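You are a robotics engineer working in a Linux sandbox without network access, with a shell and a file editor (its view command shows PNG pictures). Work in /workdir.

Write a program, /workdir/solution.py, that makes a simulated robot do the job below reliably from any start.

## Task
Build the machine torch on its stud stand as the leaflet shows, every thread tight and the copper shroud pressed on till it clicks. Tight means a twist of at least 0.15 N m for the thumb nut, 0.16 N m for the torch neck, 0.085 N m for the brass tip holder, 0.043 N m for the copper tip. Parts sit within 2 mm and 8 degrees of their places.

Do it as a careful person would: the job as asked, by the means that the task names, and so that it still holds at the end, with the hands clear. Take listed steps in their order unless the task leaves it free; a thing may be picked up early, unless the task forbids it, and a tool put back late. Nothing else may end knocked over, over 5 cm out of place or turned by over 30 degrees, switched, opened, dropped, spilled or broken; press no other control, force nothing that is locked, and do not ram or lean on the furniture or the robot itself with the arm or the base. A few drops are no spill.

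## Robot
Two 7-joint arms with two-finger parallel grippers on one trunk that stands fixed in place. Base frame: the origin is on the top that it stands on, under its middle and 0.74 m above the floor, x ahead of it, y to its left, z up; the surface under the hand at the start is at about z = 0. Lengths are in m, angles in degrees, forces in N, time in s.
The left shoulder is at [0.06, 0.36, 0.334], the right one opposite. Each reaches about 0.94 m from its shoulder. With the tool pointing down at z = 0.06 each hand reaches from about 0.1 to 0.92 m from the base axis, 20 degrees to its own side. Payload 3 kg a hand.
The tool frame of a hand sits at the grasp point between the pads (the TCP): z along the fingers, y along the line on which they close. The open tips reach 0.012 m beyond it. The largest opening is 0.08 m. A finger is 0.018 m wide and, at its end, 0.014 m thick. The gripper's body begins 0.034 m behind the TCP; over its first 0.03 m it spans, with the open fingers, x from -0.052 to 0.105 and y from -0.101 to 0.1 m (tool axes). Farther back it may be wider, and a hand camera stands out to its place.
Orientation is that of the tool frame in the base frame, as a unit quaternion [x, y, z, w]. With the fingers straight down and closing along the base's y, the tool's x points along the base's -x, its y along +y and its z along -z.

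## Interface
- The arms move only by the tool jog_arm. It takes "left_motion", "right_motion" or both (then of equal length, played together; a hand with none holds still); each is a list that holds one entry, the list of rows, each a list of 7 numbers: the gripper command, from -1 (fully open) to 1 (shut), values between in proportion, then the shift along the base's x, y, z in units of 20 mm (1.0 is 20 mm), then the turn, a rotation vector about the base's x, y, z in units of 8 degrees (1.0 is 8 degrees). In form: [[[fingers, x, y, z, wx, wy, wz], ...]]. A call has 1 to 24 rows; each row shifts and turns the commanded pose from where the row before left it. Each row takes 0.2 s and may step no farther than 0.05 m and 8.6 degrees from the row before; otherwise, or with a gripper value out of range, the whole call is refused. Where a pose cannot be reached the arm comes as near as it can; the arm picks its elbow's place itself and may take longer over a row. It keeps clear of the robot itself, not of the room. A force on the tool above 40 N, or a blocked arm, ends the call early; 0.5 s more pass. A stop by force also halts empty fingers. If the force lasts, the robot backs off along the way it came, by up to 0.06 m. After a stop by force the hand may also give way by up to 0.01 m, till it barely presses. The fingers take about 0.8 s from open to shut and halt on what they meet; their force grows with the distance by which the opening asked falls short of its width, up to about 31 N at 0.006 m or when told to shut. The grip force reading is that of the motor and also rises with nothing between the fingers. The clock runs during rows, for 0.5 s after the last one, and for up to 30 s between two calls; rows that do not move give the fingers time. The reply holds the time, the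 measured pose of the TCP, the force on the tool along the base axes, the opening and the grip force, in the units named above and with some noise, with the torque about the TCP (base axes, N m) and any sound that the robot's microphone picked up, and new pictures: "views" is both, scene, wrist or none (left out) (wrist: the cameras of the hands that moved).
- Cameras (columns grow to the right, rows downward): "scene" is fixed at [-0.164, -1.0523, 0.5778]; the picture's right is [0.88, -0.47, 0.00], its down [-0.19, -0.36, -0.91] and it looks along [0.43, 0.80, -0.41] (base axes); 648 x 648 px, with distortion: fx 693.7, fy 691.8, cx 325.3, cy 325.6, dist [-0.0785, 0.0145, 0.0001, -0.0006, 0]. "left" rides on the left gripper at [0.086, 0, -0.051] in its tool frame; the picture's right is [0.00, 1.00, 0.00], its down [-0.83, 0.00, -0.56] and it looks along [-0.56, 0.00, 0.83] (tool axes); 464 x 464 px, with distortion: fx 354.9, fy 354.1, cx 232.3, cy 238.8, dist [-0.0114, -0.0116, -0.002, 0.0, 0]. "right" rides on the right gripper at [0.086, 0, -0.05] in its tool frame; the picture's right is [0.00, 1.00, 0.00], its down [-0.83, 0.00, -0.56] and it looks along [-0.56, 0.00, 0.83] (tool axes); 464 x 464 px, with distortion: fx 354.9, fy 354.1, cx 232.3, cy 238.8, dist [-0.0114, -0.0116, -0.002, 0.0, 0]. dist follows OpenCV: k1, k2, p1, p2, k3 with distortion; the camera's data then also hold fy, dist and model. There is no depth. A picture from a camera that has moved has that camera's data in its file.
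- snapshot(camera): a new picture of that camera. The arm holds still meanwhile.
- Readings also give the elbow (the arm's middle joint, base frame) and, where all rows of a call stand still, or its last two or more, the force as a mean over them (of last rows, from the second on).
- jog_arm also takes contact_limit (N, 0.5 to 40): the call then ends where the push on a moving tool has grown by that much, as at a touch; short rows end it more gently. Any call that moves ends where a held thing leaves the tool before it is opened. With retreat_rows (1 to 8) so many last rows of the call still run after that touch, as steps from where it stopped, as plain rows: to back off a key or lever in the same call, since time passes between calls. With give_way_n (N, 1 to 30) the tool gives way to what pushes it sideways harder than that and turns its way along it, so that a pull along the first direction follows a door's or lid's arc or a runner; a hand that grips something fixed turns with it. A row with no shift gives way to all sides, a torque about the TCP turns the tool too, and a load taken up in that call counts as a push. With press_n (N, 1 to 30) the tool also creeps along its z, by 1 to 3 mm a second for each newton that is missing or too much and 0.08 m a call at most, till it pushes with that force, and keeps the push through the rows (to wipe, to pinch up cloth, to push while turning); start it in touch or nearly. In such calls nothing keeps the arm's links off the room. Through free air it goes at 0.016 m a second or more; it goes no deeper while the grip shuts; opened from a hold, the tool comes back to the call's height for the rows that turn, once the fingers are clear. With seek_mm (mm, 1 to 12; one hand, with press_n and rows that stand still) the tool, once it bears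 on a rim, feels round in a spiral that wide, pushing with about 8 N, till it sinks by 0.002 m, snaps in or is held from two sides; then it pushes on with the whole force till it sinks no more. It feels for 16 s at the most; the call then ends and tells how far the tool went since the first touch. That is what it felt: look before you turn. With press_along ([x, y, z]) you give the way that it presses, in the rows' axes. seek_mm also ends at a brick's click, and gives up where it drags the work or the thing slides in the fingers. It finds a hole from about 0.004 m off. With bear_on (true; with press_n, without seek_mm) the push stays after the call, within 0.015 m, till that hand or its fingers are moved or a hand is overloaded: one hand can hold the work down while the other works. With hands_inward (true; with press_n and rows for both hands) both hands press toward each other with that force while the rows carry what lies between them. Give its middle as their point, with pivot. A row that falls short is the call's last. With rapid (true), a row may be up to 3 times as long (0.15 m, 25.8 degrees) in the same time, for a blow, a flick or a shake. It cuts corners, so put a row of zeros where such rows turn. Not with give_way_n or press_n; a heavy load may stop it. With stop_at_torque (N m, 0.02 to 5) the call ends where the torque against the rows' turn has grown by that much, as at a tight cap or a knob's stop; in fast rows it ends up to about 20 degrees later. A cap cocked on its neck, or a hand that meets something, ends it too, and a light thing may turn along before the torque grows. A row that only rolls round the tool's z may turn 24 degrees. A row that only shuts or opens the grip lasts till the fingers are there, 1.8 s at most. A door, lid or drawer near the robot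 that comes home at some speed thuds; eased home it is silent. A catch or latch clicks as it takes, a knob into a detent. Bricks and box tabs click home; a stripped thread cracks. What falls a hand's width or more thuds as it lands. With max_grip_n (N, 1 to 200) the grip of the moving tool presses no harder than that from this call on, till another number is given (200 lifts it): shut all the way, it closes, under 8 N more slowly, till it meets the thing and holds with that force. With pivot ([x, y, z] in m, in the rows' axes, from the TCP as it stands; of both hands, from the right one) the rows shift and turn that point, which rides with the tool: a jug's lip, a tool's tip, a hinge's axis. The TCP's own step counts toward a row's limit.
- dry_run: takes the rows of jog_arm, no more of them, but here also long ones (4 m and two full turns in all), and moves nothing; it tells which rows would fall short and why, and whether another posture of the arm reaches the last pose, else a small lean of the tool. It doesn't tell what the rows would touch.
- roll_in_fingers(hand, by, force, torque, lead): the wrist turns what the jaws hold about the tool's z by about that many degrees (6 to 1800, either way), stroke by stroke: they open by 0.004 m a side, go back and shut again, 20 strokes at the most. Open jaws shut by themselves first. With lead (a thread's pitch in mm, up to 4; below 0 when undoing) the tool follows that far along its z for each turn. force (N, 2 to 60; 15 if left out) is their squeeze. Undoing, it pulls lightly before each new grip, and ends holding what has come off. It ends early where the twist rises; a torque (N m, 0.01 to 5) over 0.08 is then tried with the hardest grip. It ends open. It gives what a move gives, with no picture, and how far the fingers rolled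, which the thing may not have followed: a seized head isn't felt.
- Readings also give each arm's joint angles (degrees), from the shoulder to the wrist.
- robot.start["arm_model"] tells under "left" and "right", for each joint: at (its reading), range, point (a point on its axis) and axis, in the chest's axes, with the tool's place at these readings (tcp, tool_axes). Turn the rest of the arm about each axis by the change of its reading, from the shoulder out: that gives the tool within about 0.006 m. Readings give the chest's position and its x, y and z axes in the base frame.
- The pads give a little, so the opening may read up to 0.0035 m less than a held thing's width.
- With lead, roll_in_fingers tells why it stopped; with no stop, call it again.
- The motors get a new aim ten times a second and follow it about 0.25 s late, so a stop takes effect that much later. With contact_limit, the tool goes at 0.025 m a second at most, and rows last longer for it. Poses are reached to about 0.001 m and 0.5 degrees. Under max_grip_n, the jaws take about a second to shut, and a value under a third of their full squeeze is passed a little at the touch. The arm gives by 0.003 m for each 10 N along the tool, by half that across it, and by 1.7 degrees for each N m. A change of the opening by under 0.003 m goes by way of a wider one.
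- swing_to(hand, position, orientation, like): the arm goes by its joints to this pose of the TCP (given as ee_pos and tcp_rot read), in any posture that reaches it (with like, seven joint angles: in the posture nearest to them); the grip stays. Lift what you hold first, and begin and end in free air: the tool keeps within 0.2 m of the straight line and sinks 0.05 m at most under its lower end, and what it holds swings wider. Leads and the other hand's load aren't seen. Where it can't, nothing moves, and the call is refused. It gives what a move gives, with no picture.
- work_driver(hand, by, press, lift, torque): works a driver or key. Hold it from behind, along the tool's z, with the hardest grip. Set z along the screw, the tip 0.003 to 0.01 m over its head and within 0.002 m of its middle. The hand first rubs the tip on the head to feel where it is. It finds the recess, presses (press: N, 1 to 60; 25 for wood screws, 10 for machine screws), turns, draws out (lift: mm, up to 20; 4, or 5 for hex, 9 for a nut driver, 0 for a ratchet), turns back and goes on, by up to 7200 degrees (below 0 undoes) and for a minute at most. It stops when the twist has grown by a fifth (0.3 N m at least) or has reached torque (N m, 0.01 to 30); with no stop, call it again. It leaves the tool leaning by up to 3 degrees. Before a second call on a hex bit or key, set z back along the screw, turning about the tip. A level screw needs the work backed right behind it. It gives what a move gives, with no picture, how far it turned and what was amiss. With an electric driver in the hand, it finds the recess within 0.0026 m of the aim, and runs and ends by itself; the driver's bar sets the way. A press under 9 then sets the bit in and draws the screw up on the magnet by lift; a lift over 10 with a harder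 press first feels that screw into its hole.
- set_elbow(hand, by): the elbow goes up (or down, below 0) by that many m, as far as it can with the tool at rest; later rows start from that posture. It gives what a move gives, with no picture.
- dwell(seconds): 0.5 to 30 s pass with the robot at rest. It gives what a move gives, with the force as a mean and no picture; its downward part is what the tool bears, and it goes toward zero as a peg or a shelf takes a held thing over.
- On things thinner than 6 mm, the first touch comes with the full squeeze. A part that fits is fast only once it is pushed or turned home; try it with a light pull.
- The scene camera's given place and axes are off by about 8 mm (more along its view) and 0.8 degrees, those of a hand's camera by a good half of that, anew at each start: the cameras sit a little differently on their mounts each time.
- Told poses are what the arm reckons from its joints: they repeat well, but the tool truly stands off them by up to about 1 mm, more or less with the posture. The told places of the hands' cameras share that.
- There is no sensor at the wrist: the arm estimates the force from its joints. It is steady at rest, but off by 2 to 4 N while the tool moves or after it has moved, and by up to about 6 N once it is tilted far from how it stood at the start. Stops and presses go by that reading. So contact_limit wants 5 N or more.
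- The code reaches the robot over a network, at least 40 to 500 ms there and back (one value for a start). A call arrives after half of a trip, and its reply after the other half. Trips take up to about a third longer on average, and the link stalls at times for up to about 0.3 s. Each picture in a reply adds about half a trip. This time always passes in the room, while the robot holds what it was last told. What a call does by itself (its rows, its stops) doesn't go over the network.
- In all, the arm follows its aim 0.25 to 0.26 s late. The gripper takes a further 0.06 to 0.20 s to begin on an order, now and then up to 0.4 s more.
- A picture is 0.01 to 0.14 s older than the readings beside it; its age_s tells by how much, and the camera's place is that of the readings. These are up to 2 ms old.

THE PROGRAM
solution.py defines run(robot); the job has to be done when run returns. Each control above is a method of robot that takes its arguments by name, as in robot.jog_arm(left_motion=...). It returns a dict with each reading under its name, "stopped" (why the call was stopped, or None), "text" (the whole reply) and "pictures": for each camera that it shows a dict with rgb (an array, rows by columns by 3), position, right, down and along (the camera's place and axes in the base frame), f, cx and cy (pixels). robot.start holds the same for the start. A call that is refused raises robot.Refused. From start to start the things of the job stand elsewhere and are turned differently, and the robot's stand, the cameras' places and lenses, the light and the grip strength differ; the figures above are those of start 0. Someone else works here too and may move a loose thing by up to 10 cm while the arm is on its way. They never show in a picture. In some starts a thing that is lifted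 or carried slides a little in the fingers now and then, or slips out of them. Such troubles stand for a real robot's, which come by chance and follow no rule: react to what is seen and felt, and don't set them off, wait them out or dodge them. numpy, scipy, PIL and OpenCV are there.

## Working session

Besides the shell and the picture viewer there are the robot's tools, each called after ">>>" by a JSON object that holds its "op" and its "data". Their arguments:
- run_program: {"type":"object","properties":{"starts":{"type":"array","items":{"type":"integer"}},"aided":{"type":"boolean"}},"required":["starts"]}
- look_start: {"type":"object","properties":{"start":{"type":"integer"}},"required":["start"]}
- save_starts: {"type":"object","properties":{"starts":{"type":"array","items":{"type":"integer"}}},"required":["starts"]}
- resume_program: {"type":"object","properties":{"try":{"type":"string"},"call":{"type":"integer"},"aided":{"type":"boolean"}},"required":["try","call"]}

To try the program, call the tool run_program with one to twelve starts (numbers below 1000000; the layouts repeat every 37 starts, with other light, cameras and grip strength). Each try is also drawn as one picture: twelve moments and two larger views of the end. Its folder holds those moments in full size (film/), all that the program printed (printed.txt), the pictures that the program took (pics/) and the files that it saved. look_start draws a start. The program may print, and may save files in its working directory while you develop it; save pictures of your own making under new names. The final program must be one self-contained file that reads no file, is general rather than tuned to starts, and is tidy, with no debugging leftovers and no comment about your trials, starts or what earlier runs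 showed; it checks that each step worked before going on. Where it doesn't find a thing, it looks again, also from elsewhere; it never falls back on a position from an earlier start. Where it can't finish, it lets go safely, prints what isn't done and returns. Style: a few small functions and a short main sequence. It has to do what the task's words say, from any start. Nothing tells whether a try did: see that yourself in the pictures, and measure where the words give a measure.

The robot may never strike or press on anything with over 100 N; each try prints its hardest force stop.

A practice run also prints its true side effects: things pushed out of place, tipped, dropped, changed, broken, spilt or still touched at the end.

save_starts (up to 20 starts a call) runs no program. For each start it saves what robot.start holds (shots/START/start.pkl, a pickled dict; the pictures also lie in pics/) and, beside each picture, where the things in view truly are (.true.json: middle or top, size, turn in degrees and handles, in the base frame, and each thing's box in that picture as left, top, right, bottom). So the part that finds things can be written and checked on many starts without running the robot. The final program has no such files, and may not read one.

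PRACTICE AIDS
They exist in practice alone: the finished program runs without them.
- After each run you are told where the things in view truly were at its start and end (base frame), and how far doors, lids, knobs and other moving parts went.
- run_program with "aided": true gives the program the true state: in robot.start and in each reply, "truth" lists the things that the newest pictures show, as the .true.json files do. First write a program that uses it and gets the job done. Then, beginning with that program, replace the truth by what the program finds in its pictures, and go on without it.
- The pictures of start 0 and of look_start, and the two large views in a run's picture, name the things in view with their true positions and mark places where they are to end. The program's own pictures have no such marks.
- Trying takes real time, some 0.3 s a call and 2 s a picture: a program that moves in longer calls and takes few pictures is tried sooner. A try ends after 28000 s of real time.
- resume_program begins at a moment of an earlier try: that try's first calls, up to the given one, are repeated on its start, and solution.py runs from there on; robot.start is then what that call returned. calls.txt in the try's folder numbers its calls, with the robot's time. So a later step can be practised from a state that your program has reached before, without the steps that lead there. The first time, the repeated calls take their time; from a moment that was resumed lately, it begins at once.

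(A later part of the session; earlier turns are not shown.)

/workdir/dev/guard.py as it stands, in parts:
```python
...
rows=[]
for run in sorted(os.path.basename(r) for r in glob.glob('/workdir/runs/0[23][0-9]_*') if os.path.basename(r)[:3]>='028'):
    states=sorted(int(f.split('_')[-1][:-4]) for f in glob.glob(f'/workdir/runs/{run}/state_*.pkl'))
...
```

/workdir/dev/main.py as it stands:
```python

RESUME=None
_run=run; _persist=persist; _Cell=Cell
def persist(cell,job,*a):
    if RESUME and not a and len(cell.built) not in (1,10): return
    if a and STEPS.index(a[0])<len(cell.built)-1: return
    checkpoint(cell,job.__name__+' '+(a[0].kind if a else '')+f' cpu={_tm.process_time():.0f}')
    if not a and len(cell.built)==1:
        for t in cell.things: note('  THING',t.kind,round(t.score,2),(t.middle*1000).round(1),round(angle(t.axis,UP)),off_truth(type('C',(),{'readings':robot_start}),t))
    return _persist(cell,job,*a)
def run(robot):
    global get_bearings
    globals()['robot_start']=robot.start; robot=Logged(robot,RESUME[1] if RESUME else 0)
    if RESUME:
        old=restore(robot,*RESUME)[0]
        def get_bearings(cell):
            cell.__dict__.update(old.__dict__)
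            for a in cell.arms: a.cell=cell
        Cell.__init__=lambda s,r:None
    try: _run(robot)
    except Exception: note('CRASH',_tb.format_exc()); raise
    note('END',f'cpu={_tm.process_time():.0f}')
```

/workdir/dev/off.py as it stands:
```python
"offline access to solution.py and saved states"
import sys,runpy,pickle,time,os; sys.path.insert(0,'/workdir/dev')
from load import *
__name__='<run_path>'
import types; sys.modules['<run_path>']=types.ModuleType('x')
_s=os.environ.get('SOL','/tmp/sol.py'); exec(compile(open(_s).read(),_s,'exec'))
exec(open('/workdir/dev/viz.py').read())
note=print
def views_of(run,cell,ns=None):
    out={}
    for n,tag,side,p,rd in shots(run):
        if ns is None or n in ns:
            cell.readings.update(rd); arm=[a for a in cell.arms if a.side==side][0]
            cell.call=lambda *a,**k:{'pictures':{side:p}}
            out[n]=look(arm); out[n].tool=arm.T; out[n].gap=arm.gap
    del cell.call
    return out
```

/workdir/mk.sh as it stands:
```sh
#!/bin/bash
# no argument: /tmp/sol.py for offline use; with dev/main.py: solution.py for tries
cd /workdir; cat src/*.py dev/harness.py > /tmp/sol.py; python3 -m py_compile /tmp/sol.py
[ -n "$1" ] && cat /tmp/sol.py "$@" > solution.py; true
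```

```bash
cd /workdir && for s in 160 178 182; do echo == $s; grep -aE "^PUT torch|limit at 40|stroke height|twist|come_down|^PICK insulator" runs/032_start$s/log.txt | sed -n '/^PUT torch/,/^PICK insulator/p' | sed -E 's/rt=[0-9]+ //; s/STOP ([0-9]+).*/STOP40 row \1/; s/jog_arm.*p=/p=/' | cut -c1-150; done
```

```text
== 160
PUT torch neck left [ 54.  -6.   2. 153.  -0.  32.  -4.]
   come_down [  72.    3.  -13.  148.    1.   30. -167.] height 7.1
   stroke height 6.3 0.76 [  56.    3.    2.  148.   -0.   29. -167.] <-0 -2 1 t0/0>
   stroke height 4.84 0.78 [  45.    3.   13.  148.   -2.   29. -166.] <-0 -2 0 t0/0>
   stroke height 3.5 0.8 [  38.    3.   21.  148.   -2.   29. -165.] <-0 -2 1 t0/0>
   stroke height 2.82 0.83 [  32.    4.   26.  148.   -3.   29. -164.] <-0 -2 1 t0/0>
   stroke height 1.97 0.83 [  28.    4.   30.  148.   -4.   29. -164.] <-0 -2 0 t0/0>
#873 t=1740.2 p=[0.2884, 0.0204, 0.1406] F=[-0.1, 1.0, -1.4] M=[-0.18, 0.1, 0.14] g=0.0266 12.9N STOP40 row 3
   stroke height 1.94 0.78 [  28.    4.   31.  148.   -4.   29. -164.] <0 -2 0 t0/0>
   twist stopped in row 2 (right hand): the torque grew by the amount asked; the commanded pose is now the measured one [0.06, 0.08, -0.16]
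PICK insulator ring right 2.0 180.0 [ 0.  0. -5.] 0
== 178
PUT torch neck right [ 52.  -2.   6. 148.  -0.  34. -61.]
   come_down [  72.    3.  -13.  148.    1.   29. -167.] height 6.09
   stroke height 5.33 0.75 [  56.    3.    3.  148.    0.   29. -166.] <-0 -1 -0 t0/0>
   stroke height 4.11 0.78 [  45.    3.   14.  148.   -1.   29. -166.] <-0 -1 -0 t0/0>
   stroke height 2.89 0.77 [  37.    3.   21.  148.   -2.   29. -165.] <-0 -1 1 t0/0>
   stroke height 1.85 0.78 [  31.    4.   27.  148.   -3.   29. -165.] <-0 -1 0 t0/0>
   stroke height 1.1 0.79 [  27.    4.   31.  148.   -4.   29. -163.] <-0 -1 -0 t0/0>
#818 t=1281.0 p=[0.2906, 0.0197, 0.1403] F=[-2.0, 1.8, -0.1] M=[-0.1, -0.28, 0.01] g=0.0266 11.8N STOP40 row 7
   stroke height 1.2 0.76 [  26.    4.   32.  148.   -4.   29. -163.] <-0 -1 -0 t0/0>
   twist stopped in row 2 (right hand): the torque grew by the amount asked; the commanded pose is now the measured one [-0.14, -0.09, -0.07]
PICK insulator ring right 2.5 180.0 [ 0.  0. -5.] 6
== 182
PUT torch neck right [ 46.  55.   1.  73.  21. 130.  17.]
   come_down [  73.    3.  -14.  148.    1.   30. -167.] height 7.84
   stroke height 6.16 0.67 [  57.    3.    2.  148.    0.   29. -168.] <0 1 1 t0/0>
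   stroke height 5.21 0.69 [  46.    3.   13.  148.   -2.   29. -166.] <0 1 1 t0/0>
   stroke height 4.29 0.69 [  38.    3.   21.  148.   -2.   28. -166.] <0 1 2 t0/0>
   stroke height 2.66 0.71 [  32.    4.   26.  148.   -3.   28. -165.] <0 1 1 t0/0>
   stroke height 1.84 0.7 [  36.    4.   22.  148.   -3.   28. -166.] <0 1 1 t0/0>
#964 t=1509.7 p=[0.2905, 0.0193, 0.1408] F=[-0.4, 0.3, -1.3] M=[0.25, 0.02, -0.02] g=0.0266 12.5N STOP40 row 7
   stroke height 1.76 0.75 [  34.    4.   24.  148.   -3.   29. -165.] <0 1 1 t0/0>
   stroke height 1.84 0.7 [  29.    4.   29.  148.   -4.   28. -163.] <0 1 1 t0/0>
   twist stopped in row 2 (right hand): the torque grew by the amount asked; the commanded pose is now the measured one [0.12, 0.25, -0.33]
PICK insulator ring left 2.9 180.0 [ 0.  0. -5.] 0
```

View /workdir/runs/032_start184/film.png

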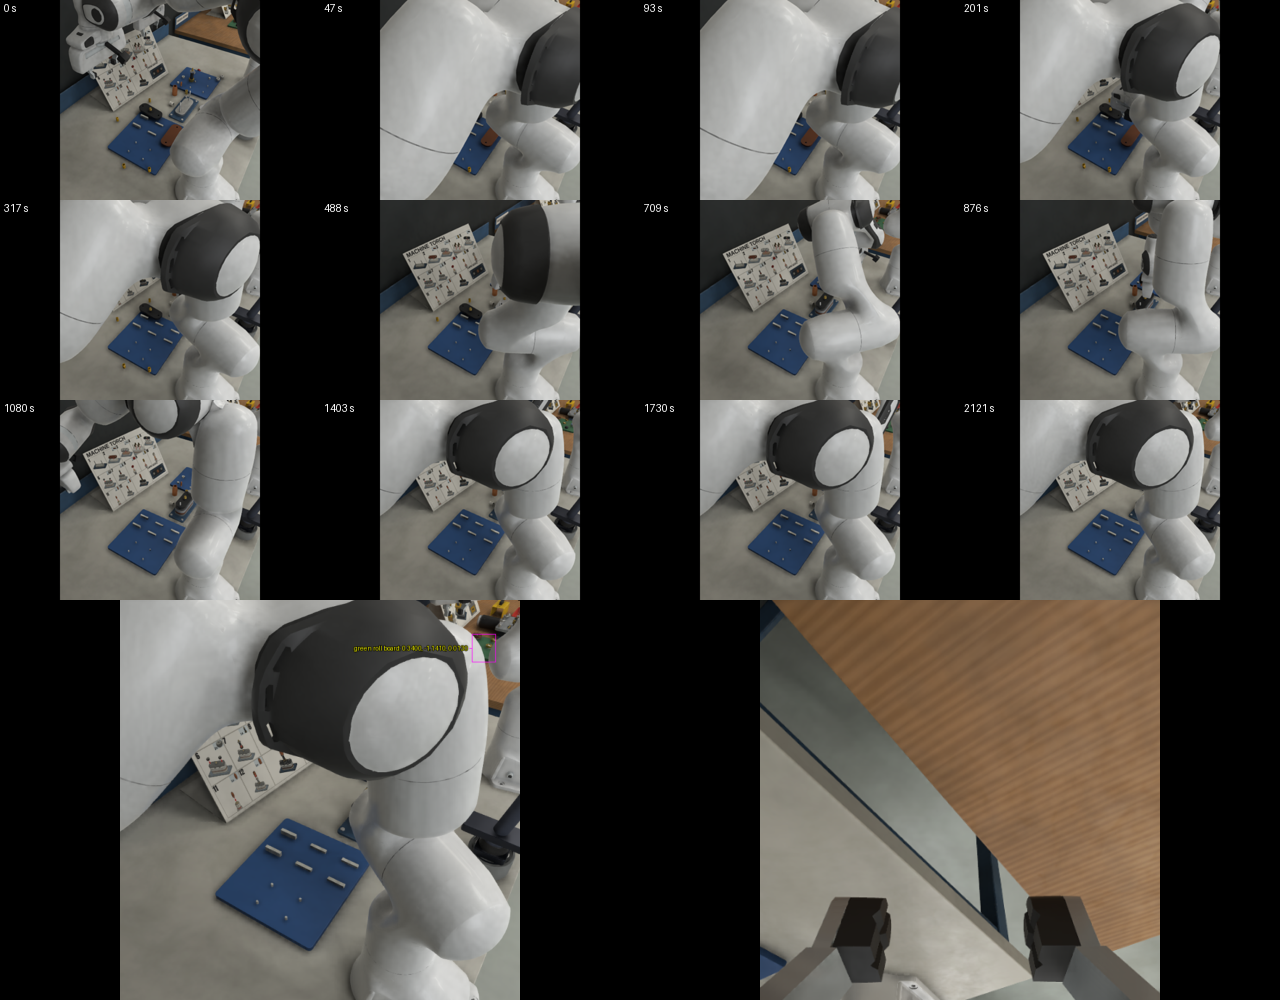

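```bash
cd /workdir && ./mk.sh dev/main.py && grep -c "" solution.py && grep -n "^RESUME" solution.py && rm -rf src_old9 && cp -r src src_old9 && df -h /workdir | tail -1
```

```text
2528
2508:RESUME=None
/dev/vda        252G   17G   65G  21% /
```

>>> {"op": "run_program", "data": {"starts": [231,232,240,222,223,226,233,235,247,249,241,245], "aided": true}}

```text
start 231: the program ran to its end; ended at 2054 s after 1266 calls; force stops 0; side effects: none; picture: runs/033_start231/film.png
truly, at the start (base frame, m): insulating plate middle [0.176, 0.082, 0.023], turned -99.0 degrees; spring housing middle [0.371, 0.254, 0.016], turned 167.0 degrees; die spring middle [0.47, 0.116, 0.012], turned 93.0 degrees; die spring middle [0.489, 0.09, 0.012], turned 73.0 degrees; neck plate middle [0.421, -0.149, 0.019], turned -127.0 degrees; insulator ring middle [0.228, -0.399, 0.017], turned -39.0 degrees; gas diffuser middle [0.235, -0.268, 0.01], turned 2.0 degrees; thumb nut middle [0.401, -0.526, 0.008], turned -155.0 degrees; thumb nut middle [0.35, -0.246, 0.008], turned 77.0 degrees; torch neck middle [0.171, -0.389, 0.043], turned -65.0 degrees; brass tip holder middle [0.254, -0.163, 0.02], turned -132.0 degrees; copper tip middle [0.36, -0.475, 0.027], turned -5.0 degrees; copper shroud middle [0.468, -0.5, 0.029], turned 18.0 degrees; leaflet middle [0.631, -0.247, 0.133], turned -88.0 degrees
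truly, at the end (base frame, m): insulating plate middle [0.29, -0.181, 0.026], turned -90.0 degrees; spring housing middle [0.29, -0.179, 0.038], turned 90.0 degrees; neck plate middle [0.289, -0.18, 0.065], turned -90.0 degrees; insulator ring middle [0.29, -0.181, 0.145], turned -127.0 degrees; gas diffuser middle [0.29, -0.18, 0.159], turned 55.0 degrees; thumb nut middle [0.29, -0.228, 0.075], turned 69.0 degrees; thumb nut middle [0.29, -0.132, 0.075], turned 82.0 degrees; torch neck middle [0.289, -0.18, 0.115], turned 116.0 degrees; brass tip holder middle [0.289, -0.18, 0.161], turned 148.0 degrees; copper tip middle [0.289, -0.18, 0.181], turned 123.0 degrees; copper shroud middle [0.289, -0.18, 0.169], turned 176.0 degrees
the torch is built

start 232: the program ran to its end; ended at 2328 s after 1453 calls; force stops 1, the hardest at 40 N; side effects: none; picture: runs/033_start232/film.png
truly, at the start (base frame, m): insulating plate middle [0.233, 0.12, 0.023], turned -86.0 degrees; spring housing middle [0.191, 0.256, 0.02], turned -75.0 degrees; die spring middle [0.503, 0.182, 0.012], turned -38.0 degrees; die spring middle [0.313, 0.354, 0.012], turned -154.0 degrees; die spring middle [0.305, 0.287, 0.024], turned -22.0 degrees; die spring middle [0.388, 0.248, 0.024], turned 157.0 degrees; neck plate middle [0.39, -0.102, 0.019], turned -105.0 degrees; insulator ring middle [0.369, 0.0, 0.005], turned -144.0 degrees; gas diffuser middle [0.303, -0.152, 0.018], turned 94.0 degrees; thumb nut middle [0.471, -0.352, 0.008], turned -35.0 degrees; thumb nut middle [0.183, -0.082, 0.008], turned 62.0 degrees; torch neck middle [0.316, -0.455, 0.014], turned -178.0 degrees; brass tip holder middle [0.276, -0.46, 0.012], turned 152.0 degrees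; copper tip middle [0.18, -0.36, 0.015], turned -118.0 degrees; copper shroud middle [0.192, -0.311, 0.029], turned 115.0 degrees; leaflet middle [0.625, -0.152, 0.133], turned -87.0 degrees
truly, at the end (base frame, m): insulating plate middle [0.291, -0.081, 0.026], turned -90.0 degrees; spring housing middle [0.29, -0.081, 0.038], turned -90.0 degrees; neck plate middle [0.29, -0.081, 0.065], turned -90.0 degrees; thumb nut middle [0.29, -0.032, 0.075], turned 32.0 degrees; thumb nut middle [0.29, -0.128, 0.075], turned 29.0 degrees; torch neck middle [0.29, -0.081, 0.115], turned -9.0 degrees; copper tip middle [0.29, -0.081, 0.181], turned 33.0 degrees; copper shroud middle [0.29, -0.081, 0.169], turned 23.0 degrees; new roll middle [0.265, -1.24, 0.023], turned -90.0 degrees
trying again: the hand finds no way behind the copper tip
trying again: the copper tip is not where it was
the torch is built

start 240: the program ran to its end; ended at 1941 s after 1176 calls; force stops 0; side effects: none; picture: runs/033_start240/film.png
truly, at the start (base frame, m): insulating plate middle [0.26, 0.315, 0.023], turned -90.0 degrees; spring housing middle [0.39, 0.55, 0.008], turned -169.0 degrees; die spring middle [0.176, 0.156, 0.012], turned 97.0 degrees; die spring middle [0.207, 0.485, 0.012], turned 137.0 degrees; die spring middle [0.194, 0.321, 0.012], turned 166.0 degrees; die spring middle [0.457, 0.471, 0.024], turned 124.0 degrees; neck plate middle [0.355, 0.318, 0.031], turned -55.0 degrees; insulator ring middle [0.418, -0.107, 0.005], turned 83.0 degrees; gas diffuser middle [0.181, 0.013, 0.022], turned -130.0 degrees; thumb nut middle [0.097, -0.174, 0.008], turned 6.0 degrees; thumb nut middle [0.211, 0.138, 0.008], turned -44.0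 degrees; torch neck middle [0.127, -0.118, 0.055], turned 165.0 degrees; brass tip holder middle [0.205, 0.193, 0.012], turned 145.0 degrees; copper tip middle [0.234, 0.182, 0.015], turned -25.0 degrees; copper shroud middle [0.426, 0.16, 0.029], turned 78.0 degrees; leaflet middle [0.628, 0.066, 0.133], turned -84.0 degrees
truly, at the end (base frame, m): insulating plate middle [0.29, 0.121, 0.026], turned -90.0 degrees; spring housing middle [0.29, 0.121, 0.038], turned 90.0 degrees; neck plate middle [0.291, 0.121, 0.065], turned -90.0 degrees; thumb nut middle [0.29, 0.072, 0.075], turned -82.0 degrees; thumb nut middle [0.29, 0.168, 0.075], turned -63.0 degrees; torch neck middle [0.291, 0.121, 0.115], turned -30.0 degrees; copper tip middle [0.291, 0.121, 0.181], turned -90.0 degrees; copper shroud middle [0.291, 0.121, 0.169], turned -115.0 degrees; green roll board middle [0.34, -1.041, 0.013], turned -90.0 degrees
trying again: the spring housing is not where it was
the torch is built

start 222: the program ran to its end; ended at 2436 s after 1465 calls; force stops 1, the hardest at 40 N; side effects: none; picture: runs/033_start222/film.png
truly, at the start (base frame, m): insulating plate middle [0.251, 0.047, 0.023], turned -93.0 degrees; spring housing middle [0.167, -0.118, 0.008], turned 91.0 degrees; die spring middle [0.241, 0.251, 0.006], turned -4.0 degrees; die spring middle [0.322, -0.132, 0.02], turned -14.0 degrees; die spring middle [0.383, 0.202, 0.024], turned 79.0 degrees; die spring middle [0.311, 0.112, 0.024], turned -133.0 degrees; neck plate middle [0.379, -0.196, 0.023], turned 5.0 degrees; insulator ring middle [0.376, -0.459, 0.017], turned 168.0 degrees; gas diffuser middle [0.375, -0.409, 0.022], turned 121.0 degrees;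 thumb nut middle [0.247, -0.368, 0.02], turned 139.0 degrees; thumb nut middle [0.167, -0.348, 0.008], turned -74.0 degrees; torch neck middle [0.317, -0.339, 0.055], turned -141.0 degrees; brass tip holder middle [0.297, -0.474, 0.024], turned 15.0 degrees; copper tip middle [0.207, -0.424, 0.015], turned -42.0 degrees; copper shroud middle [0.234, -0.253, 0.029], turned 169.0 degrees; leaflet middle [0.595, -0.105, 0.133], turned -85.0 degrees
truly, at the end (base frame, m): insulating plate middle [0.29, -0.18, 0.026], turned -90.0 degrees; spring housing middle [0.29, -0.181, 0.038], turned -91.0 degrees; neck plate middle [0.29, -0.18, 0.065], turned -90.0 degrees; thumb nut middle [0.29, -0.132, 0.075], turned 7.0 degrees; thumb nut middle [0.29, -0.228, 0.075], turned 149.0 degrees; torch neck middle [0.29, -0.18, 0.115], turned 63.0 degrees; copper tip middle [0.29, -0.18, 0.181], turned 54.0 degrees; copper shroud middle [0.29, -0.18, 0.169], turned 119.0 degrees
trying again: the left hand is held up
the torch is built

start 223: the program ran to its end; ended at 2312 s after 1355 calls; force stops 1, the hardest at 40 N; side effects: none; picture: runs/033_start223/film.png
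truly, at the start (base frame, m): insulating plate middle [0.26, 0.315, 0.023], turned -90.0 degrees; spring housing middle [0.405, 0.216, 0.017], turned 95.0 degrees; die spring middle [0.29, 0.448, 0.024], turned 131.0 degrees; die spring middle [0.24, 0.225, 0.012], turned -36.0 degrees; die spring middle [0.234, 0.403, 0.024], turned -129.0 degrees; neck plate middle [0.307, 0.556, 0.019], turned -162.0 degrees; insulator ring middle [0.14, 0.155, 0.005], turned 168.0 degrees; gas diffuser middle [0.119, -0.104, 0.01], turned 84.0 degrees; thumb nut middle [0.444, -0.216, 0.008], turned -176.0 degrees; thumb nut middle [0.191, -0.173, 0.02], turned 116.0 degrees; torch neck middle [0.334, -0.039, 0.043], turned 6.0 degrees; brass tip holder middle [0.257, -0.173, 0.024], turned -139.0 degrees; copper tip middle [0.365, -0.133, 0.005], turned -102.0 degrees; copper shroud middle [0.098, -0.221, 0.029], turned 7.0 degrees; leaflet middle [0.605, 0.034, 0.133], turned -97.0 degrees; blue plate board middle [0.343, 0.369, 0.013], turned -90.0 degrees
truly, at the end (base frame, m): insulating plate middle [0.291, 0.12, 0.026], turned 90.0 degrees; spring housing middle [0.291, 0.12, 0.038], turned 90.0 degrees; neck plate middle [0.29, 0.119, 0.065], turned 89.0 degrees; thumb nut middle [0.29, 0.072, 0.075], turned -86.0 degrees; thumb nut middle [0.29, 0.168, 0.075], turned -87.0 degrees; torch neck middle [0.29, 0.119, 0.115], turned -155.0 degrees; copper tip middle [0.29, 0.119, 0.181], turned -104.0 degrees; copper shroud middle [0.29, 0.119, 0.169], turned -106.0 degrees; green roll board middle [0.34, -1.041, 0.013], turned -90.0 degrees
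the torch is built

start 226: the program ran to its end; ended at 2053 s after 1272 calls; force stops 0; side effects: none; picture: runs/033_start226/film.png
truly, at the start (base frame, m): insulating plate middle [0.26, 0.065, 0.023], turned -90.0 degrees; spring housing middle [0.326, 0.277, 0.014], turned -7.0 degrees; die spring middle [0.213, 0.18, 0.012], turned 62.0 degrees; die spring middle [0.244, -0.028, 0.006], turned 36.0 degrees; die spring middle [0.475, 0.123, 0.012], turned -7.0 degrees; die spring middle [0.432, 0.169, 0.024], turned 6.0 degrees; neck plate middle [0.162, -0.074, 0.019], turned -162.0 degrees; insulator ring middle [0.39, -0.131, 0.005], turned -25.0 degrees; gas diffuser middle [0.465, -0.298, 0.01], turned 132.0 degrees; thumb nut middle [0.241, -0.493, 0.008], turned -116.0 degrees; thumb nut middle [0.184, -0.347, 0.008], turned -134.0 degrees; torch neck middle [0.42, -0.473, 0.043], turned 135.0 degrees; brass tip holder middle [0.443, -0.261, 0.024], turned -88.0 degrees; copper tip middle [0.252, -0.268, 0.027], turned 83.0 degrees; copper shroud middle [0.367, -0.479, 0.029], turned 55.0 degrees; leaflet middle [0.618, -0.136, 0.133], turned -85.0 degrees
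truly, at the end (base frame, m): insulating plate middle [0.29, -0.131, 0.026], turned -91.0 degrees; spring housing middle [0.29, -0.131, 0.038], turned -90.0 degrees; neck plate middle [0.29, -0.129, 0.065], turned -90.0 degrees; insulator ring middle [0.29, -0.13, 0.145], turned 4.0 degrees; gas diffuser middle [0.291, -0.129, 0.159], turned 124.0 degrees; thumb nut middle [0.29, -0.178, 0.075], turned 1.0 degrees; thumb nut middle [0.29, -0.082, 0.075], turned 100.0 degrees; torch neck middle [0.29, -0.129, 0.115], turned -161.0 degrees; brass tip holder middle [0.29, -0.129, 0.161], turned -171.0 degrees; copper tip middle [0.29, -0.129, 0.181], turned -155.0 degrees; copper shroud middle [0.29, -0.129, 0.169], turned 142.0 degrees
trying again: the thumb nut is not where it was
the torch is built

start 233: the program ran to its end; ended at 1912 s after 1232 calls; force stops 0; side effects: none; picture: runs/033_start233/film.png
truly, at the start (base frame, m): insulating plate middle [0.26, 0.015, 0.023], turned -90.0 degrees; spring housing middle [0.491, 0.122, 0.008], turned 86.0 degrees; die spring middle [0.414, 0.081, 0.024], turned 29.0 degrees; die spring middle [0.394, 0.263, 0.012], turned -126.0 degrees; die spring middle [0.317, 0.221, 0.012], turned -14.0 degrees; die spring middle [0.429, -0.152, 0.012], turned 131.0 degrees; neck plate middle [0.405, -0.046, 0.026], turned 140.0 degrees; insulator ring middle [0.156, -0.106, 0.005], turned 168.0 degrees; gas diffuser middle [0.228, -0.155, 0.01], turned -168.0 degrees; thumb nut middle [0.407, -0.267, 0.008], turned -4.0 degrees; thumb nut middle [0.402, -0.464, 0.02], turned 127.0 degrees; torch neck middle [0.256, -0.435, 0.055], turned -93.0 degrees; brass tip holder middle [0.222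, -0.265, 0.012], turned 8.0 degrees; copper tip middle [0.294, -0.085, 0.005], turned -60.0 degrees; copper shroud middle [0.398, -0.191, 0.029], turned -89.0 degrees; leaflet middle [0.616, -0.265, 0.133], turned -89.0 degrees
truly, at the end (base frame, m): insulating plate middle [0.289, -0.18, 0.026], turned -90.0 degrees; spring housing middle [0.29, -0.18, 0.038], turned 90.0 degrees; neck plate middle [0.29, -0.18, 0.065], turned 90.0 degrees; thumb nut middle [0.29, -0.132, 0.075], turned 54.0 degrees; thumb nut middle [0.29, -0.228, 0.075], turned -47.0 degrees; torch neck middle [0.29, -0.18, 0.115], turned 176.0 degrees; copper tip middle [0.29, -0.18, 0.181], turned -62.0 degrees; copper shroud middle [0.29, -0.18, 0.169], turned 37.0 degrees
trying again: the neck plate is not where it was
the torch is built

start 235: the program ran to its end; ended at 2194 s after 1211 calls; force stops 0; side effects: none; picture: runs/033_start235/film.png
truly, at the start (base frame, m): insulating plate middle [0.239, 0.186, 0.023], turned -82.0 degrees; spring housing middle [0.344, 0.382, 0.022], turned 9.0 degrees; die spring middle [0.482, 0.303, 0.012], turned -42.0 degrees; die spring middle [0.208, -0.003, 0.012], turned -131.0 degrees; die spring middle [0.194, 0.062, 0.012], turned 41.0 degrees; die spring middle [0.439, 0.023, 0.012], turned 46.0 degrees; neck plate middle [0.359, 0.059, 0.019], turned 111.0 degrees; insulator ring middle [0.389, -0.063, 0.005], turned 169.0 degrees; gas diffuser middle [0.251, 0.018, 0.018], turned -93.0 degrees; thumb nut middle [0.188, -0.139, 0.008], turned 51.0 degrees; thumb nut middle [0.398, -0.168, 0.02], turned 161.0 degrees; torch neck middle [0.186, -0.313, 0.043], turned -164.0 degrees; brass tip holder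 middle [0.357, -0.392, 0.012], turned -144.0 degrees; copper tip middle [0.257, -0.093, 0.013], turned -81.0 degrees; copper shroud middle [0.474, -0.285, 0.029], turned 115.0 degrees; leaflet middle [0.632, -0.001, 0.133], turned -99.0 degrees
truly, at the end (base frame, m): insulating plate middle [0.29, -0.03, 0.026], turned -90.0 degrees; spring housing middle [0.291, -0.031, 0.038], turned 90.0 degrees; neck plate middle [0.291, -0.03, 0.065], turned 90.0 degrees; insulator ring middle [0.291, -0.031, 0.145], turned 92.0 degrees; gas diffuser middle [0.291, -0.031, 0.159], turned -99.0 degrees; thumb nut middle [0.29, 0.018, 0.075], turned -18.0 degrees; thumb nut middle [0.29, -0.078, 0.075], turned 61.0 degrees; torch neck middle [0.291, -0.03, 0.115], turned 113.0 degrees; brass tip holder middle [0.291, -0.03, 0.161], turned -168.0 degrees; copper tip middle [0.291, -0.03, 0.181], turned -16.0 degrees; copper shroud middle [0.291, -0.03, 0.169], turned -122.0 degrees
trying again: the spring housing slipped out of the fingers
trying again: the spring housing slipped out of the fingers
trying again: the left hand is held up
the torch is built

start 247: the program ran to its end; ended at 2878 s after 1680 calls; force stops 0; side effects: none; picture: runs/033_start247/film.png
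truly, at the start (base frame, m): insulating plate middle [0.21, 0.115, 0.023], turned -90.0 degrees; spring housing middle [0.333, -0.068, 0.008], turned 129.0 degrees; die spring middle [0.179, 0.321, 0.012], turned 179.0 degrees; die spring middle [0.188, 0.216, 0.024], turned 58.0 degrees; die spring middle [0.284, 0.211, 0.024], turned 82.0 degrees; die spring middle [0.157, 0.038, 0.012], turned 167.0 degrees; neck plate middle [0.375, 0.237, 0.031], turned 94.0 degrees; insulator ring middle [0.381, -0.055, 0.005], turned 89.0 degrees; gas diffuser middle [0.218, -0.374, 0.022], turned 166.0 degrees; thumb nut middle [0.265, -0.42, 0.008], turned 101.0 degrees; thumb nut middle [0.119, 0.019, 0.008], turned 156.0 degrees; torch neck middle [0.2, -0.184, 0.055], turned 101.0 degrees; brass tip holder middle [0.141, -0.256, 0.012], turned -58.0 degrees; copper tip middle [0.35, -0.453, 0.015], turned 81.0 degrees; copper shroud middle [0.301, -0.347, 0.041], turned -12.0 degrees; leaflet middle [0.547, -0.085, 0.133], turned -95.0 degrees
truly, at the end (base frame, m): insulating plate middle [0.24, -0.079, 0.026], turned -90.0 degrees; spring housing middle [0.239, -0.08, 0.038], turned 90.0 degrees; neck plate middle [0.24, -0.081, 0.065], turned 90.0 degrees; thumb nut middle [0.24, -0.032, 0.075], turned 46.0 degrees; thumb nut middle [0.24, -0.128, 0.075], turned -123.0 degrees; torch neck middle [0.24, -0.081, 0.115], turned -148.0 degrees; copper tip middle [0.24, -0.081, 0.181], turned 153.0 degrees; copper shroud middle [0.24, -0.081, 0.169], turned 117.0 degrees
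trying again: the left hand is held up
trying again: the left hand is held up
trying again: the left hand is held up
trying again: the hands have no room for the brass tip holder
trying again: the brass tip holder slipped out of the fingers
trying again: the brass tip holder slipped out of the fingers
the torch is built

start 249: the program ran to its end; ended at 2638 s after 1446 calls; force stops 3, the hardest at 40 N; side effects: none; picture: runs/033_start249/film.png
truly, at the start (base frame, m): insulating plate middle [0.21, 0.165, 0.023], turned -90.0 degrees; spring housing middle [0.308, 0.312, 0.026], turned 98.0 degrees; die spring middle [0.194, 0.4, 0.012], turned -113.0 degrees; die spring middle [0.453, 0.226, 0.012], turned -13.0 degrees; die spring middle [0.149, 0.278, 0.012], turned -179.0 degrees; die spring middle [0.143, 0.175, 0.012], turned 160.0 degrees; neck plate middle [0.3, 0.019, 0.02], turned 101.0 degrees; insulator ring middle [0.354, -0.084, 0.005], turned -65.0 degrees; gas diffuser middle [0.186, -0.024, 0.01], turned 105.0 degrees; thumb nut middle [0.351, -0.296, 0.02], turned 133.0 degrees; thumb nut middle [0.233, -0.172, 0.008], turned -157.0 degrees; torch neck middle [0.23, -0.229, 0.055], turned 137.0 degrees; brass tip holder middle [0.268, -0.211, 0.024], turned -69.0 degrees; copper tip middle [0.232, 0.054, 0.023], turned 112.0 degrees; copper shroud middle [0.141, -0.195, 0.029], turned -157.0 degrees; leaflet middle [0.559, -0.028, 0.133], turned -94.0 degrees
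truly, at the end (base frame, m): insulating plate middle [0.239, -0.029, 0.026], turned -90.0 degrees; spring housing middle [0.24, -0.03, 0.038], turned -90.0 degrees; neck plate middle [0.239, -0.03, 0.065], turned -90.0 degrees; thumb nut middle [0.24, 0.018, 0.075], turned 168.0 degrees; thumb nut middle [0.24, -0.078, 0.075], turned -54.0 degrees; torch neck middle [0.239, -0.03, 0.115], turned 58.0 degrees; copper tip middle [0.239, -0.03, 0.181], turned 149.0 degrees; copper shroud middle [0.239, -0.03, 0.169], turned -41.0 degrees
trying again: the insulating plate slipped out of the fingers
trying again: the die spring slipped out of the fingers
the torch is built

start 241: the program ran to its end; ended at 2057 s after 1226 calls; force stops 0; side effects: none; picture: runs/033_start241/film.png
truly, at the start (base frame, m): insulating plate middle [0.26, 0.115, 0.023], turned -90.0 degrees; spring housing middle [0.16, -0.076, 0.008], turned -15.0 degrees; die spring middle [0.243, 0.023, 0.006], turned 38.0 degrees; die spring middle [0.435, 0.242, 0.024], turned -37.0 degrees; die spring middle [0.47, 0.023, 0.012], turned 26.0 degrees; die spring middle [0.245, 0.325, 0.012], turned 117.0 degrees; neck plate middle [0.383, 0.146, 0.032], turned 112.0 degrees; insulator ring middle [0.151, -0.175, 0.005], turned -171.0 degrees; gas diffuser middle [0.173, -0.193, 0.01], turned -90.0 degrees; thumb nut middle [0.464, -0.204, 0.008], turned -74.0 degrees; thumb nut middle [0.376, -0.367, 0.02], turned -152.0 degrees; torch neck middle [0.29, -0.299, 0.055], turned -153.0 degrees; brass tip holder middle [0.358, 0.014, 0.012], turned 84.0 degrees; copper tip middle [0.479, -0.332, 0.015], turned 106.0 degrees; copper shroud middle [0.449, -0.382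, 0.029], turned -11.0 degrees; leaflet middle [0.622, -0.139, 0.133], turned -83.0 degrees
truly, at the end (base frame, m): insulating plate middle [0.291, -0.081, 0.026], turned -90.0 degrees; spring housing middle [0.29, -0.08, 0.038], turned 90.0 degrees; neck plate middle [0.29, -0.081, 0.065], turned 91.0 degrees; insulator ring middle [0.291, -0.081, 0.145], turned -113.0 degrees; gas diffuser middle [0.291, -0.081, 0.159], turned 105.0 degrees; thumb nut middle [0.29, -0.128, 0.075], turned -17.0 degrees; thumb nut middle [0.29, -0.032, 0.075], turned -53.0 degrees; torch neck middle [0.29, -0.081, 0.115], turned -107.0 degrees; brass tip holder middle [0.29, -0.081, 0.161], turned 17.0 degrees; copper tip middle [0.29, -0.081, 0.181], turned 74.0 degrees; copper shroud middle [0.29, -0.081, 0.169], turned 82.0 degrees
trying again: the left hand is held up
trying again: the hands find no way to pass the die spring on
the torch is built

start 245: the program ran to its end; ended at 2085 s after 1280 calls; force stops 1, the hardest at 40 N; side effects: none; picture: runs/033_start245/film.png
truly, at the start (base frame, m): insulating plate middle [0.263, 0.406, 0.023], turned -90.0 degrees; spring housing middle [0.358, 0.487, 0.028], turned -97.0 degrees; die spring middle [0.197, 0.346, 0.012], turned -78.0 degrees; die spring middle [0.419, 0.424, 0.024], turned 72.0 degrees; die spring middle [0.411, 0.509, 0.024], turned -161.0 degrees; die spring middle [0.279, 0.628, 0.012], turned -68.0 degrees; neck plate middle [0.216, 0.553, 0.026], turned -14.0 degrees; insulator ring middle [0.404, 0.253, 0.005], turned -162.0 degrees; gas diffuser middle [0.347, 0.177, 0.01], turned 62.0 degrees; torch neck middle [0.199, 0.252, 0.043], turned -121.0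 degrees; brass tip holder middle [0.431, 0.294, 0.012], turned -159.0 degrees; copper tip middle [0.305, 0.011, 0.027], turned 3.0 degrees; copper shroud middle [0.354, 0.072, 0.041], turned 109.0 degrees; leaflet middle [0.596, 0.119, 0.133], turned -89.0 degrees; blue plate board middle [0.345, 0.459, 0.013], turned -90.0 degrees; blue neck board middle [0.291, -0.04, 0.011], turned -75.0 degrees
truly, at the end (base frame, m): insulating plate middle [0.29, 0.219, 0.026], turned 90.0 degrees; spring housing middle [0.289, 0.219, 0.038], turned 90.0 degrees; neck plate middle [0.29, 0.22, 0.065], turned -89.0 degrees; thumb nut middle [0.29, 0.268, 0.075], turned -175.0 degrees; brass tip holder middle [0.29, 0.22, 0.161], turned -150.0 degrees; rusty roll middle [0.415, -0.94, 0.023], turned -90.0 degrees; green roll board middle [0.34, -0.941, 0.013], turned -90.0 degrees; leaflet middle [0.609, -1.18, 0.133], turned -90.0 degrees
trying again: the left hand is held up
trying again: the left hand is held up
the torch is built
```

```bash
cd /workdir && for s in 222 235 247 241 245; do echo == $s; grep -av "^   " runs/033_start$s/log.txt | grep -aE -B2 "^MISHAP the left hand is held|^PICK|^PUT|^RAKE|^HANDOVER" | awk '/^(PICK|PUT|RAKE|HANDOVER)/{last=$0} /^MISHAP/{print last; print p2; print p1} {p2=p1; p1=$0}' | sed -E "s/rt=[0-9]+ //; s/M=\[[^]]*\]//; s/'stops so far[^}]*//; s/hand out of reach, approached as far as the arm can/OOR/" | cut -c1-330; done
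```

```text
== 222
PICK die spring left 2.4 180.0 [0.  0.  3.5] 0
#322 t=596.8 jog_arm {'left_motion': '1x[0.5, -0.029, 0.093, -0.9, 0.0, 0.0, 0.003]', 'contact_limit': 10} p=[0.3201, -0.1309, 0.0395] F=[-0.6, 0.0, 0.5]  g=0.0198 0.1N   
#323 t=598.2 jog_arm {'left_motion': '1x[0.5, 0.0, 0.0, -0.6, -0.0, -0.0, -0.0]', 'contact_limit': 8} p=[0.3201, -0.131, 0.0343] F=[0.2, 0.0, 2.2]  g=0.0198 0.0N STOP 1 (left hand): TOUCH  
== 235
PICK torch neck left 7.1 -20.0 [-1.4  0.  62.2] 20
#757 t=1396.6 jog_arm {'left_motion': '1x[0.06, -0.265, -0.131, -0.846, -0.0, 0.0, -0.004]', 'contact_limit': 10} p=[0.191, -0.3109, 0.0738] F=[1.4, -2.0, -0.6]  g=0.038 0.0N   
#758 t=1397.7 jog_arm {'left_motion': '1x[0.06, -0.182, -0.095, -0.564, -0.0, -0.0, 0.0]', 'contact_limit': 8} p=[0.19, -0.3113, 0.0696] F=[1.4, -2.4, 0.5]  g=0.038 0.0N  {'left OOR': "row 1 (row 1: the arm would meet the robot's body; short by 0.007 m and 0.0 degrees)"} 
== 247
PICK brass tip holder left 8.6 40.0 [ 6.6  0.  15.1] 40
#887 t=1507.7 jog_arm {'left_motion': '1x[0.452, -0.114, -0.577, -0.689, 0.0, 0.0, 0.257]', 'contact_limit': 10} p=[0.1388, -0.2381, 0.0277] F=[0.3, -2.2, -0.2]  g=0.0222 0.1N  {'left OOR': "row 1 (row 1: the arm would meet the robot's body; short by 0.005 m and 1.0 degrees)"} 
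#888 t=1508.7 jog_arm {'left_motion': '1x[0.452, -0.018, -0.154, -0.172, -0.019, -0.021, 0.065]', 'contact_limit': 10} p=[0.1387, -0.2382, 0.028] F=[-0.3, -2.7, -0.4]  g=0.0222 0.0N  {'left OOR': "row 1 (row 1: the arm would meet the robot's body; short by 0.004 m and 0.0 degrees)"} 
PICK brass tip holder left 10.9 40.0 [ 6.6  0.  15.1] 40
#1071 t=1830.1 jog_arm {'left_motion': '1x[0.452, -0.096, -0.581, -0.689, 0.0, -0.0, 0.096]', 'contact_limit': 10} p=[0.1391, -0.238, 0.0274] F=[-1.9, -2.5, -0.3]  g=0.0219 0.1N  {'left OOR': "row 1 (row 1: the arm would meet the robot's body; short by 0.005 m and 0.0 degrees)"} 
#1072 t=1831.0 jog_arm {'left_motion': '1x[0.452, -0.019, -0.164, -0.157, 0.003, 0.003, 0.004]', 'contact_limit': 10} p=[0.139, -0.2381, 0.0277] F=[-2.0, -2.4, -0.4]  g=0.0219 0.1N  {'left OOR': "row 1 (row 1: the arm would meet the robot's body; short by 0.005 m and 0.0 degrees)"} 
PICK brass tip holder left 15.4 40.0 [ 6.6  0.  18.1] 40
#1099 t=1876.6 jog_arm {'left_motion': '1x[0.452, 0.047, -0.566, -0.689, 0.0, 0.0, 0.164]', 'contact_limit': 10} p=[0.1416, -0.2411, 0.0274] F=[-2.1, -2.6, -0.8]  g=0.0219 0.1N   
#1100 t=1877.6 jog_arm {'left_motion': '1x[0.452, 0.019, -0.385, -0.46, 0.0, 0.0, 0.0]', 'contact_limit': 8} p=[0.1415, -0.2412, 0.0277] F=[-2.1, -2.7, -0.7]  g=0.0219 0.0N  {'left OOR': "row 1 (row 1: the arm would meet the robot's body; short by 0.012 m and 0.0 degrees)"} 
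== 241
PICK die spring left 11.9 80.0 [8.9 0.  5.2] 10
#341 t=588.0 jog_arm {'left_motion': '1x[0.5, 0.03, -0.156, -0.886, 0.0, 0.0, -0.449]', 'contact_limit': 10} p=[0.2445, 0.0195, 0.0264] F=[0.3, -0.1, -0.3]  g=0.02 0.0N   
#342 t=589.2 jog_arm {'left_motion': '1x[0.5, 0.064, -0.082, -0.591, -0.0, 0.0, -0.0]', 'contact_limit': 8} p=[0.2446, 0.019, 0.0257] F=[-0.3, 0.2, 2.4]  g=0.0203 0.0N STOP 1 (left hand): TOUCH  
== 245
PICK insulating plate left 13.7 10.0 [-29.3   0.   10.9] 10
#116 t=None snapshot {'camera': 'left'}   
#117 t=207.5 jog_arm {'left_motion': '1x[-0.478, 0.0, 0.158, -0.888, -0.0, 0.0, 0.001]', 'contact_limit': 10} p=[0.2612, 0.4302, 0.0595] F=[-0.7, 0.0, -0.4]  g=0.059 0.0N STOP 1 (left hand): the arm was blocked (arm near the robot's body) {} 
PUT die spring left [   7.   -1.   16.  155. -157.  -21.  -74.]
#337 t=574.5 jog_arm {'left_motion': '2x[1.0, -0.02, 0.034, 0.064, -0.657, -0.191, -0.004]'} p=[0.2764, 0.2038, 0.1365] F=[-0.6, 0.5, -2.1]  g=0.0108 23.0N  {} 
#338 t=575.5 jog_arm {'left_motion': '2x[1.0, 0.0, 0.0, -1.335, 0.0, -0.0, -0.0]'} p=[0.2768, 0.2038, 0.1156] F=[0.2, 0.6, -1.1]  g=0.0108 23.0N  {'left OOR': 'row 1 (row 1: joint 4 at its end (1 is at the shoulder); short by 0.006 m and 0.0 degrees)', } 
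```

```bash
cd /workdir && grep -aE "^(PICK|PUT|RAKE|HANDOVER|ASIDE|MISHAP|CHECKPOINT)" runs/033_start247/log.txt | cut -c1-130 | sed -n '1,12p;/mount torch neck/,$p' | uniq; sed -i "s/os.path.basename(r)\[:3\]>='028'/os.path.basename(r)[:3]>=sys.argv[1]/" dev/guard.py; python3 dev/guard.py 033 | cut -c1-220
```

```text
CHECKPOINT clear_the_stand  cpu=47 97
ASIDE die spring [0.179 0.321 0.012]
PICK torch neck left 3.9 20.0 [ 1.4  0.  73.2] 20
RAKE die spring left [ 25.  -2.  -1. 161.  -0.  76.  -7.] [84. 15.  0.] 35 55
PICK die spring left 5.5 80.0 [ 8.9  0.  20.2] 10
ASIDE thumb nut [0.119 0.019 0.007]
PICK torch neck left 2.9 20.0 [ 1.4  0.  71.2] 20
RAKE thumb nut left [ 44.  -0.  13. 156.  47.  59.  19.] [ 42. -50.   0.] 25 45
PICK thumb nut left 2.2 -10.0 [-0.7  0.  13.7] 10
CHECKPOINT mount insulating plate cpu=110 266
CHECKPOINT mount torch neck cpu=234 890
PICK torch neck right 3.6 0.0 [ 0.   0.  66.4] 0
PUT torch neck right [ 54. -20.   4. 167.   2.  32.  86.]
CHECKPOINT mount insulator ring cpu=251 1006
PICK insulator ring left 2.1 180.0 [ 0.  0. -5.] 0
PUT insulator ring left [ 63.   1.   5. 141.  -1.  38. -22.]
CHECKPOINT mount brass tip holder cpu=258 1047
PICK brass tip holder left 10.9 40.0 [ 6.6  0.  15.1] 40
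MISHAP the left hand is held up
PICK brass tip holder left 15.4 40.0 [ 6.6  0.  18.1] 40
MISHAP the left hand is held up
ASIDE brass tip holder [ 0.141 -0.256  0.012]
PICK brass tip holder right 13.2 50.0 [ 9.1  0.  23.6] 50
ASIDE brass tip holder [ 0.38  -0.024  0.007]
PICK brass tip holder right 4.8 -80.0 [-11.9   0.    7.7] 15
ASIDE brass tip holder [ 0.384 -0.026  0.007]
MISHAP the hands have no room for the brass tip holder
ASIDE brass tip holder [ 0.384 -0.026  0.007]
PICK brass tip holder right 5.9 100.0 [11.9  0.  10.3] 18
MISHAP the brass tip holder slipped out of the fingers
ASIDE brass tip holder [ 0.384 -0.023  0.007]
PICK brass tip holder right 6.9 -80.0 [-11.9   0.   15.7] 18
ASIDE brass tip holder [ 0.395 -0.027  0.007]
PICK brass tip holder right 7.3 80.0 [11.9  0.  17.7] 17
MISHAP the brass tip holder slipped out of the fingers
PICK brass tip holder right 12.0 90.0 [ 6.9  4.  12. ] 0
PUT brass tip holder right [ 79.  36.   2. 110. -30. 122. -15.]
CHECKPOINT mount gas diffuser cpu=375 1407
ASIDE copper shroud [ 0.301 -0.347  0.041]
PICK copper shroud left 1.4 -10.0 [-0.7  0.  30.9] 10
PICK gas diffuser left 5.4 -10.0 [-4.7  0.  16.9] 10
PUT gas diffuser left [  66.    3.    2.  132.    1.   55. -174.]
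CHECKPOINT mount copper tip cpu=395 1516
PICK copper tip right 3.2 0.0 [-5.   0.  17.7] 0
PUT copper tip right [  28.  -30.   34.  164.   24.   44. -185.]
CHECKPOINT mount copper shroud cpu=405 1624
PICK copper shroud left 1.0 0.0 [ 0.  0. 36.] 0
PUT copper shroud left [ 65.  -6.   2. 138.   0.  48. -38.]
033235 758 l 0.007 the robot's  -91 [(28, 'other', 'H[-41, -12, -44]', 'L2', [164, -312, 125]), (50, 'other', 'L18', 'L6', [159, -208, 282])]
033247 887 l 0.005 the robot's  -49 [(15, 'post', 'L12', np.int64(16), [2, -3, 506]), (21, 'other', 'H[92, 0, -56]', 'L2', [141, -273, 130])]
033247 888 l 0.004 the robot's  -49 [(16, 'post', 'L12', np.int64(16), [2, -2, 506]), (21, 'other', 'H[92, 0, -56]', 'L2', [140, -273, 130])]
033247 1071 l 0.005 the robot's  -63 [(21, 'other', 'H[92, 0, -56]', 'L2', [140, -272, 129]), (28, 'post', 'L10', np.int64(16), [-39, 97, 510])]
033247 1072 l 0.005 the robot's  -63 [(21, 'other', 'H[92, 0, -56]', 'L2', [140, -273, 130]), (29, 'post', 'L10', np.int64(16), [-39, 97, 510])]
033247 1100 l 0.012 the robot's  -63 [(21, 'other', 'H[92, 0, -56]', 'L2', [143, -276, 130]), (26, 'post', 'L10', np.int64(16), [-41, 96, 506])]
```

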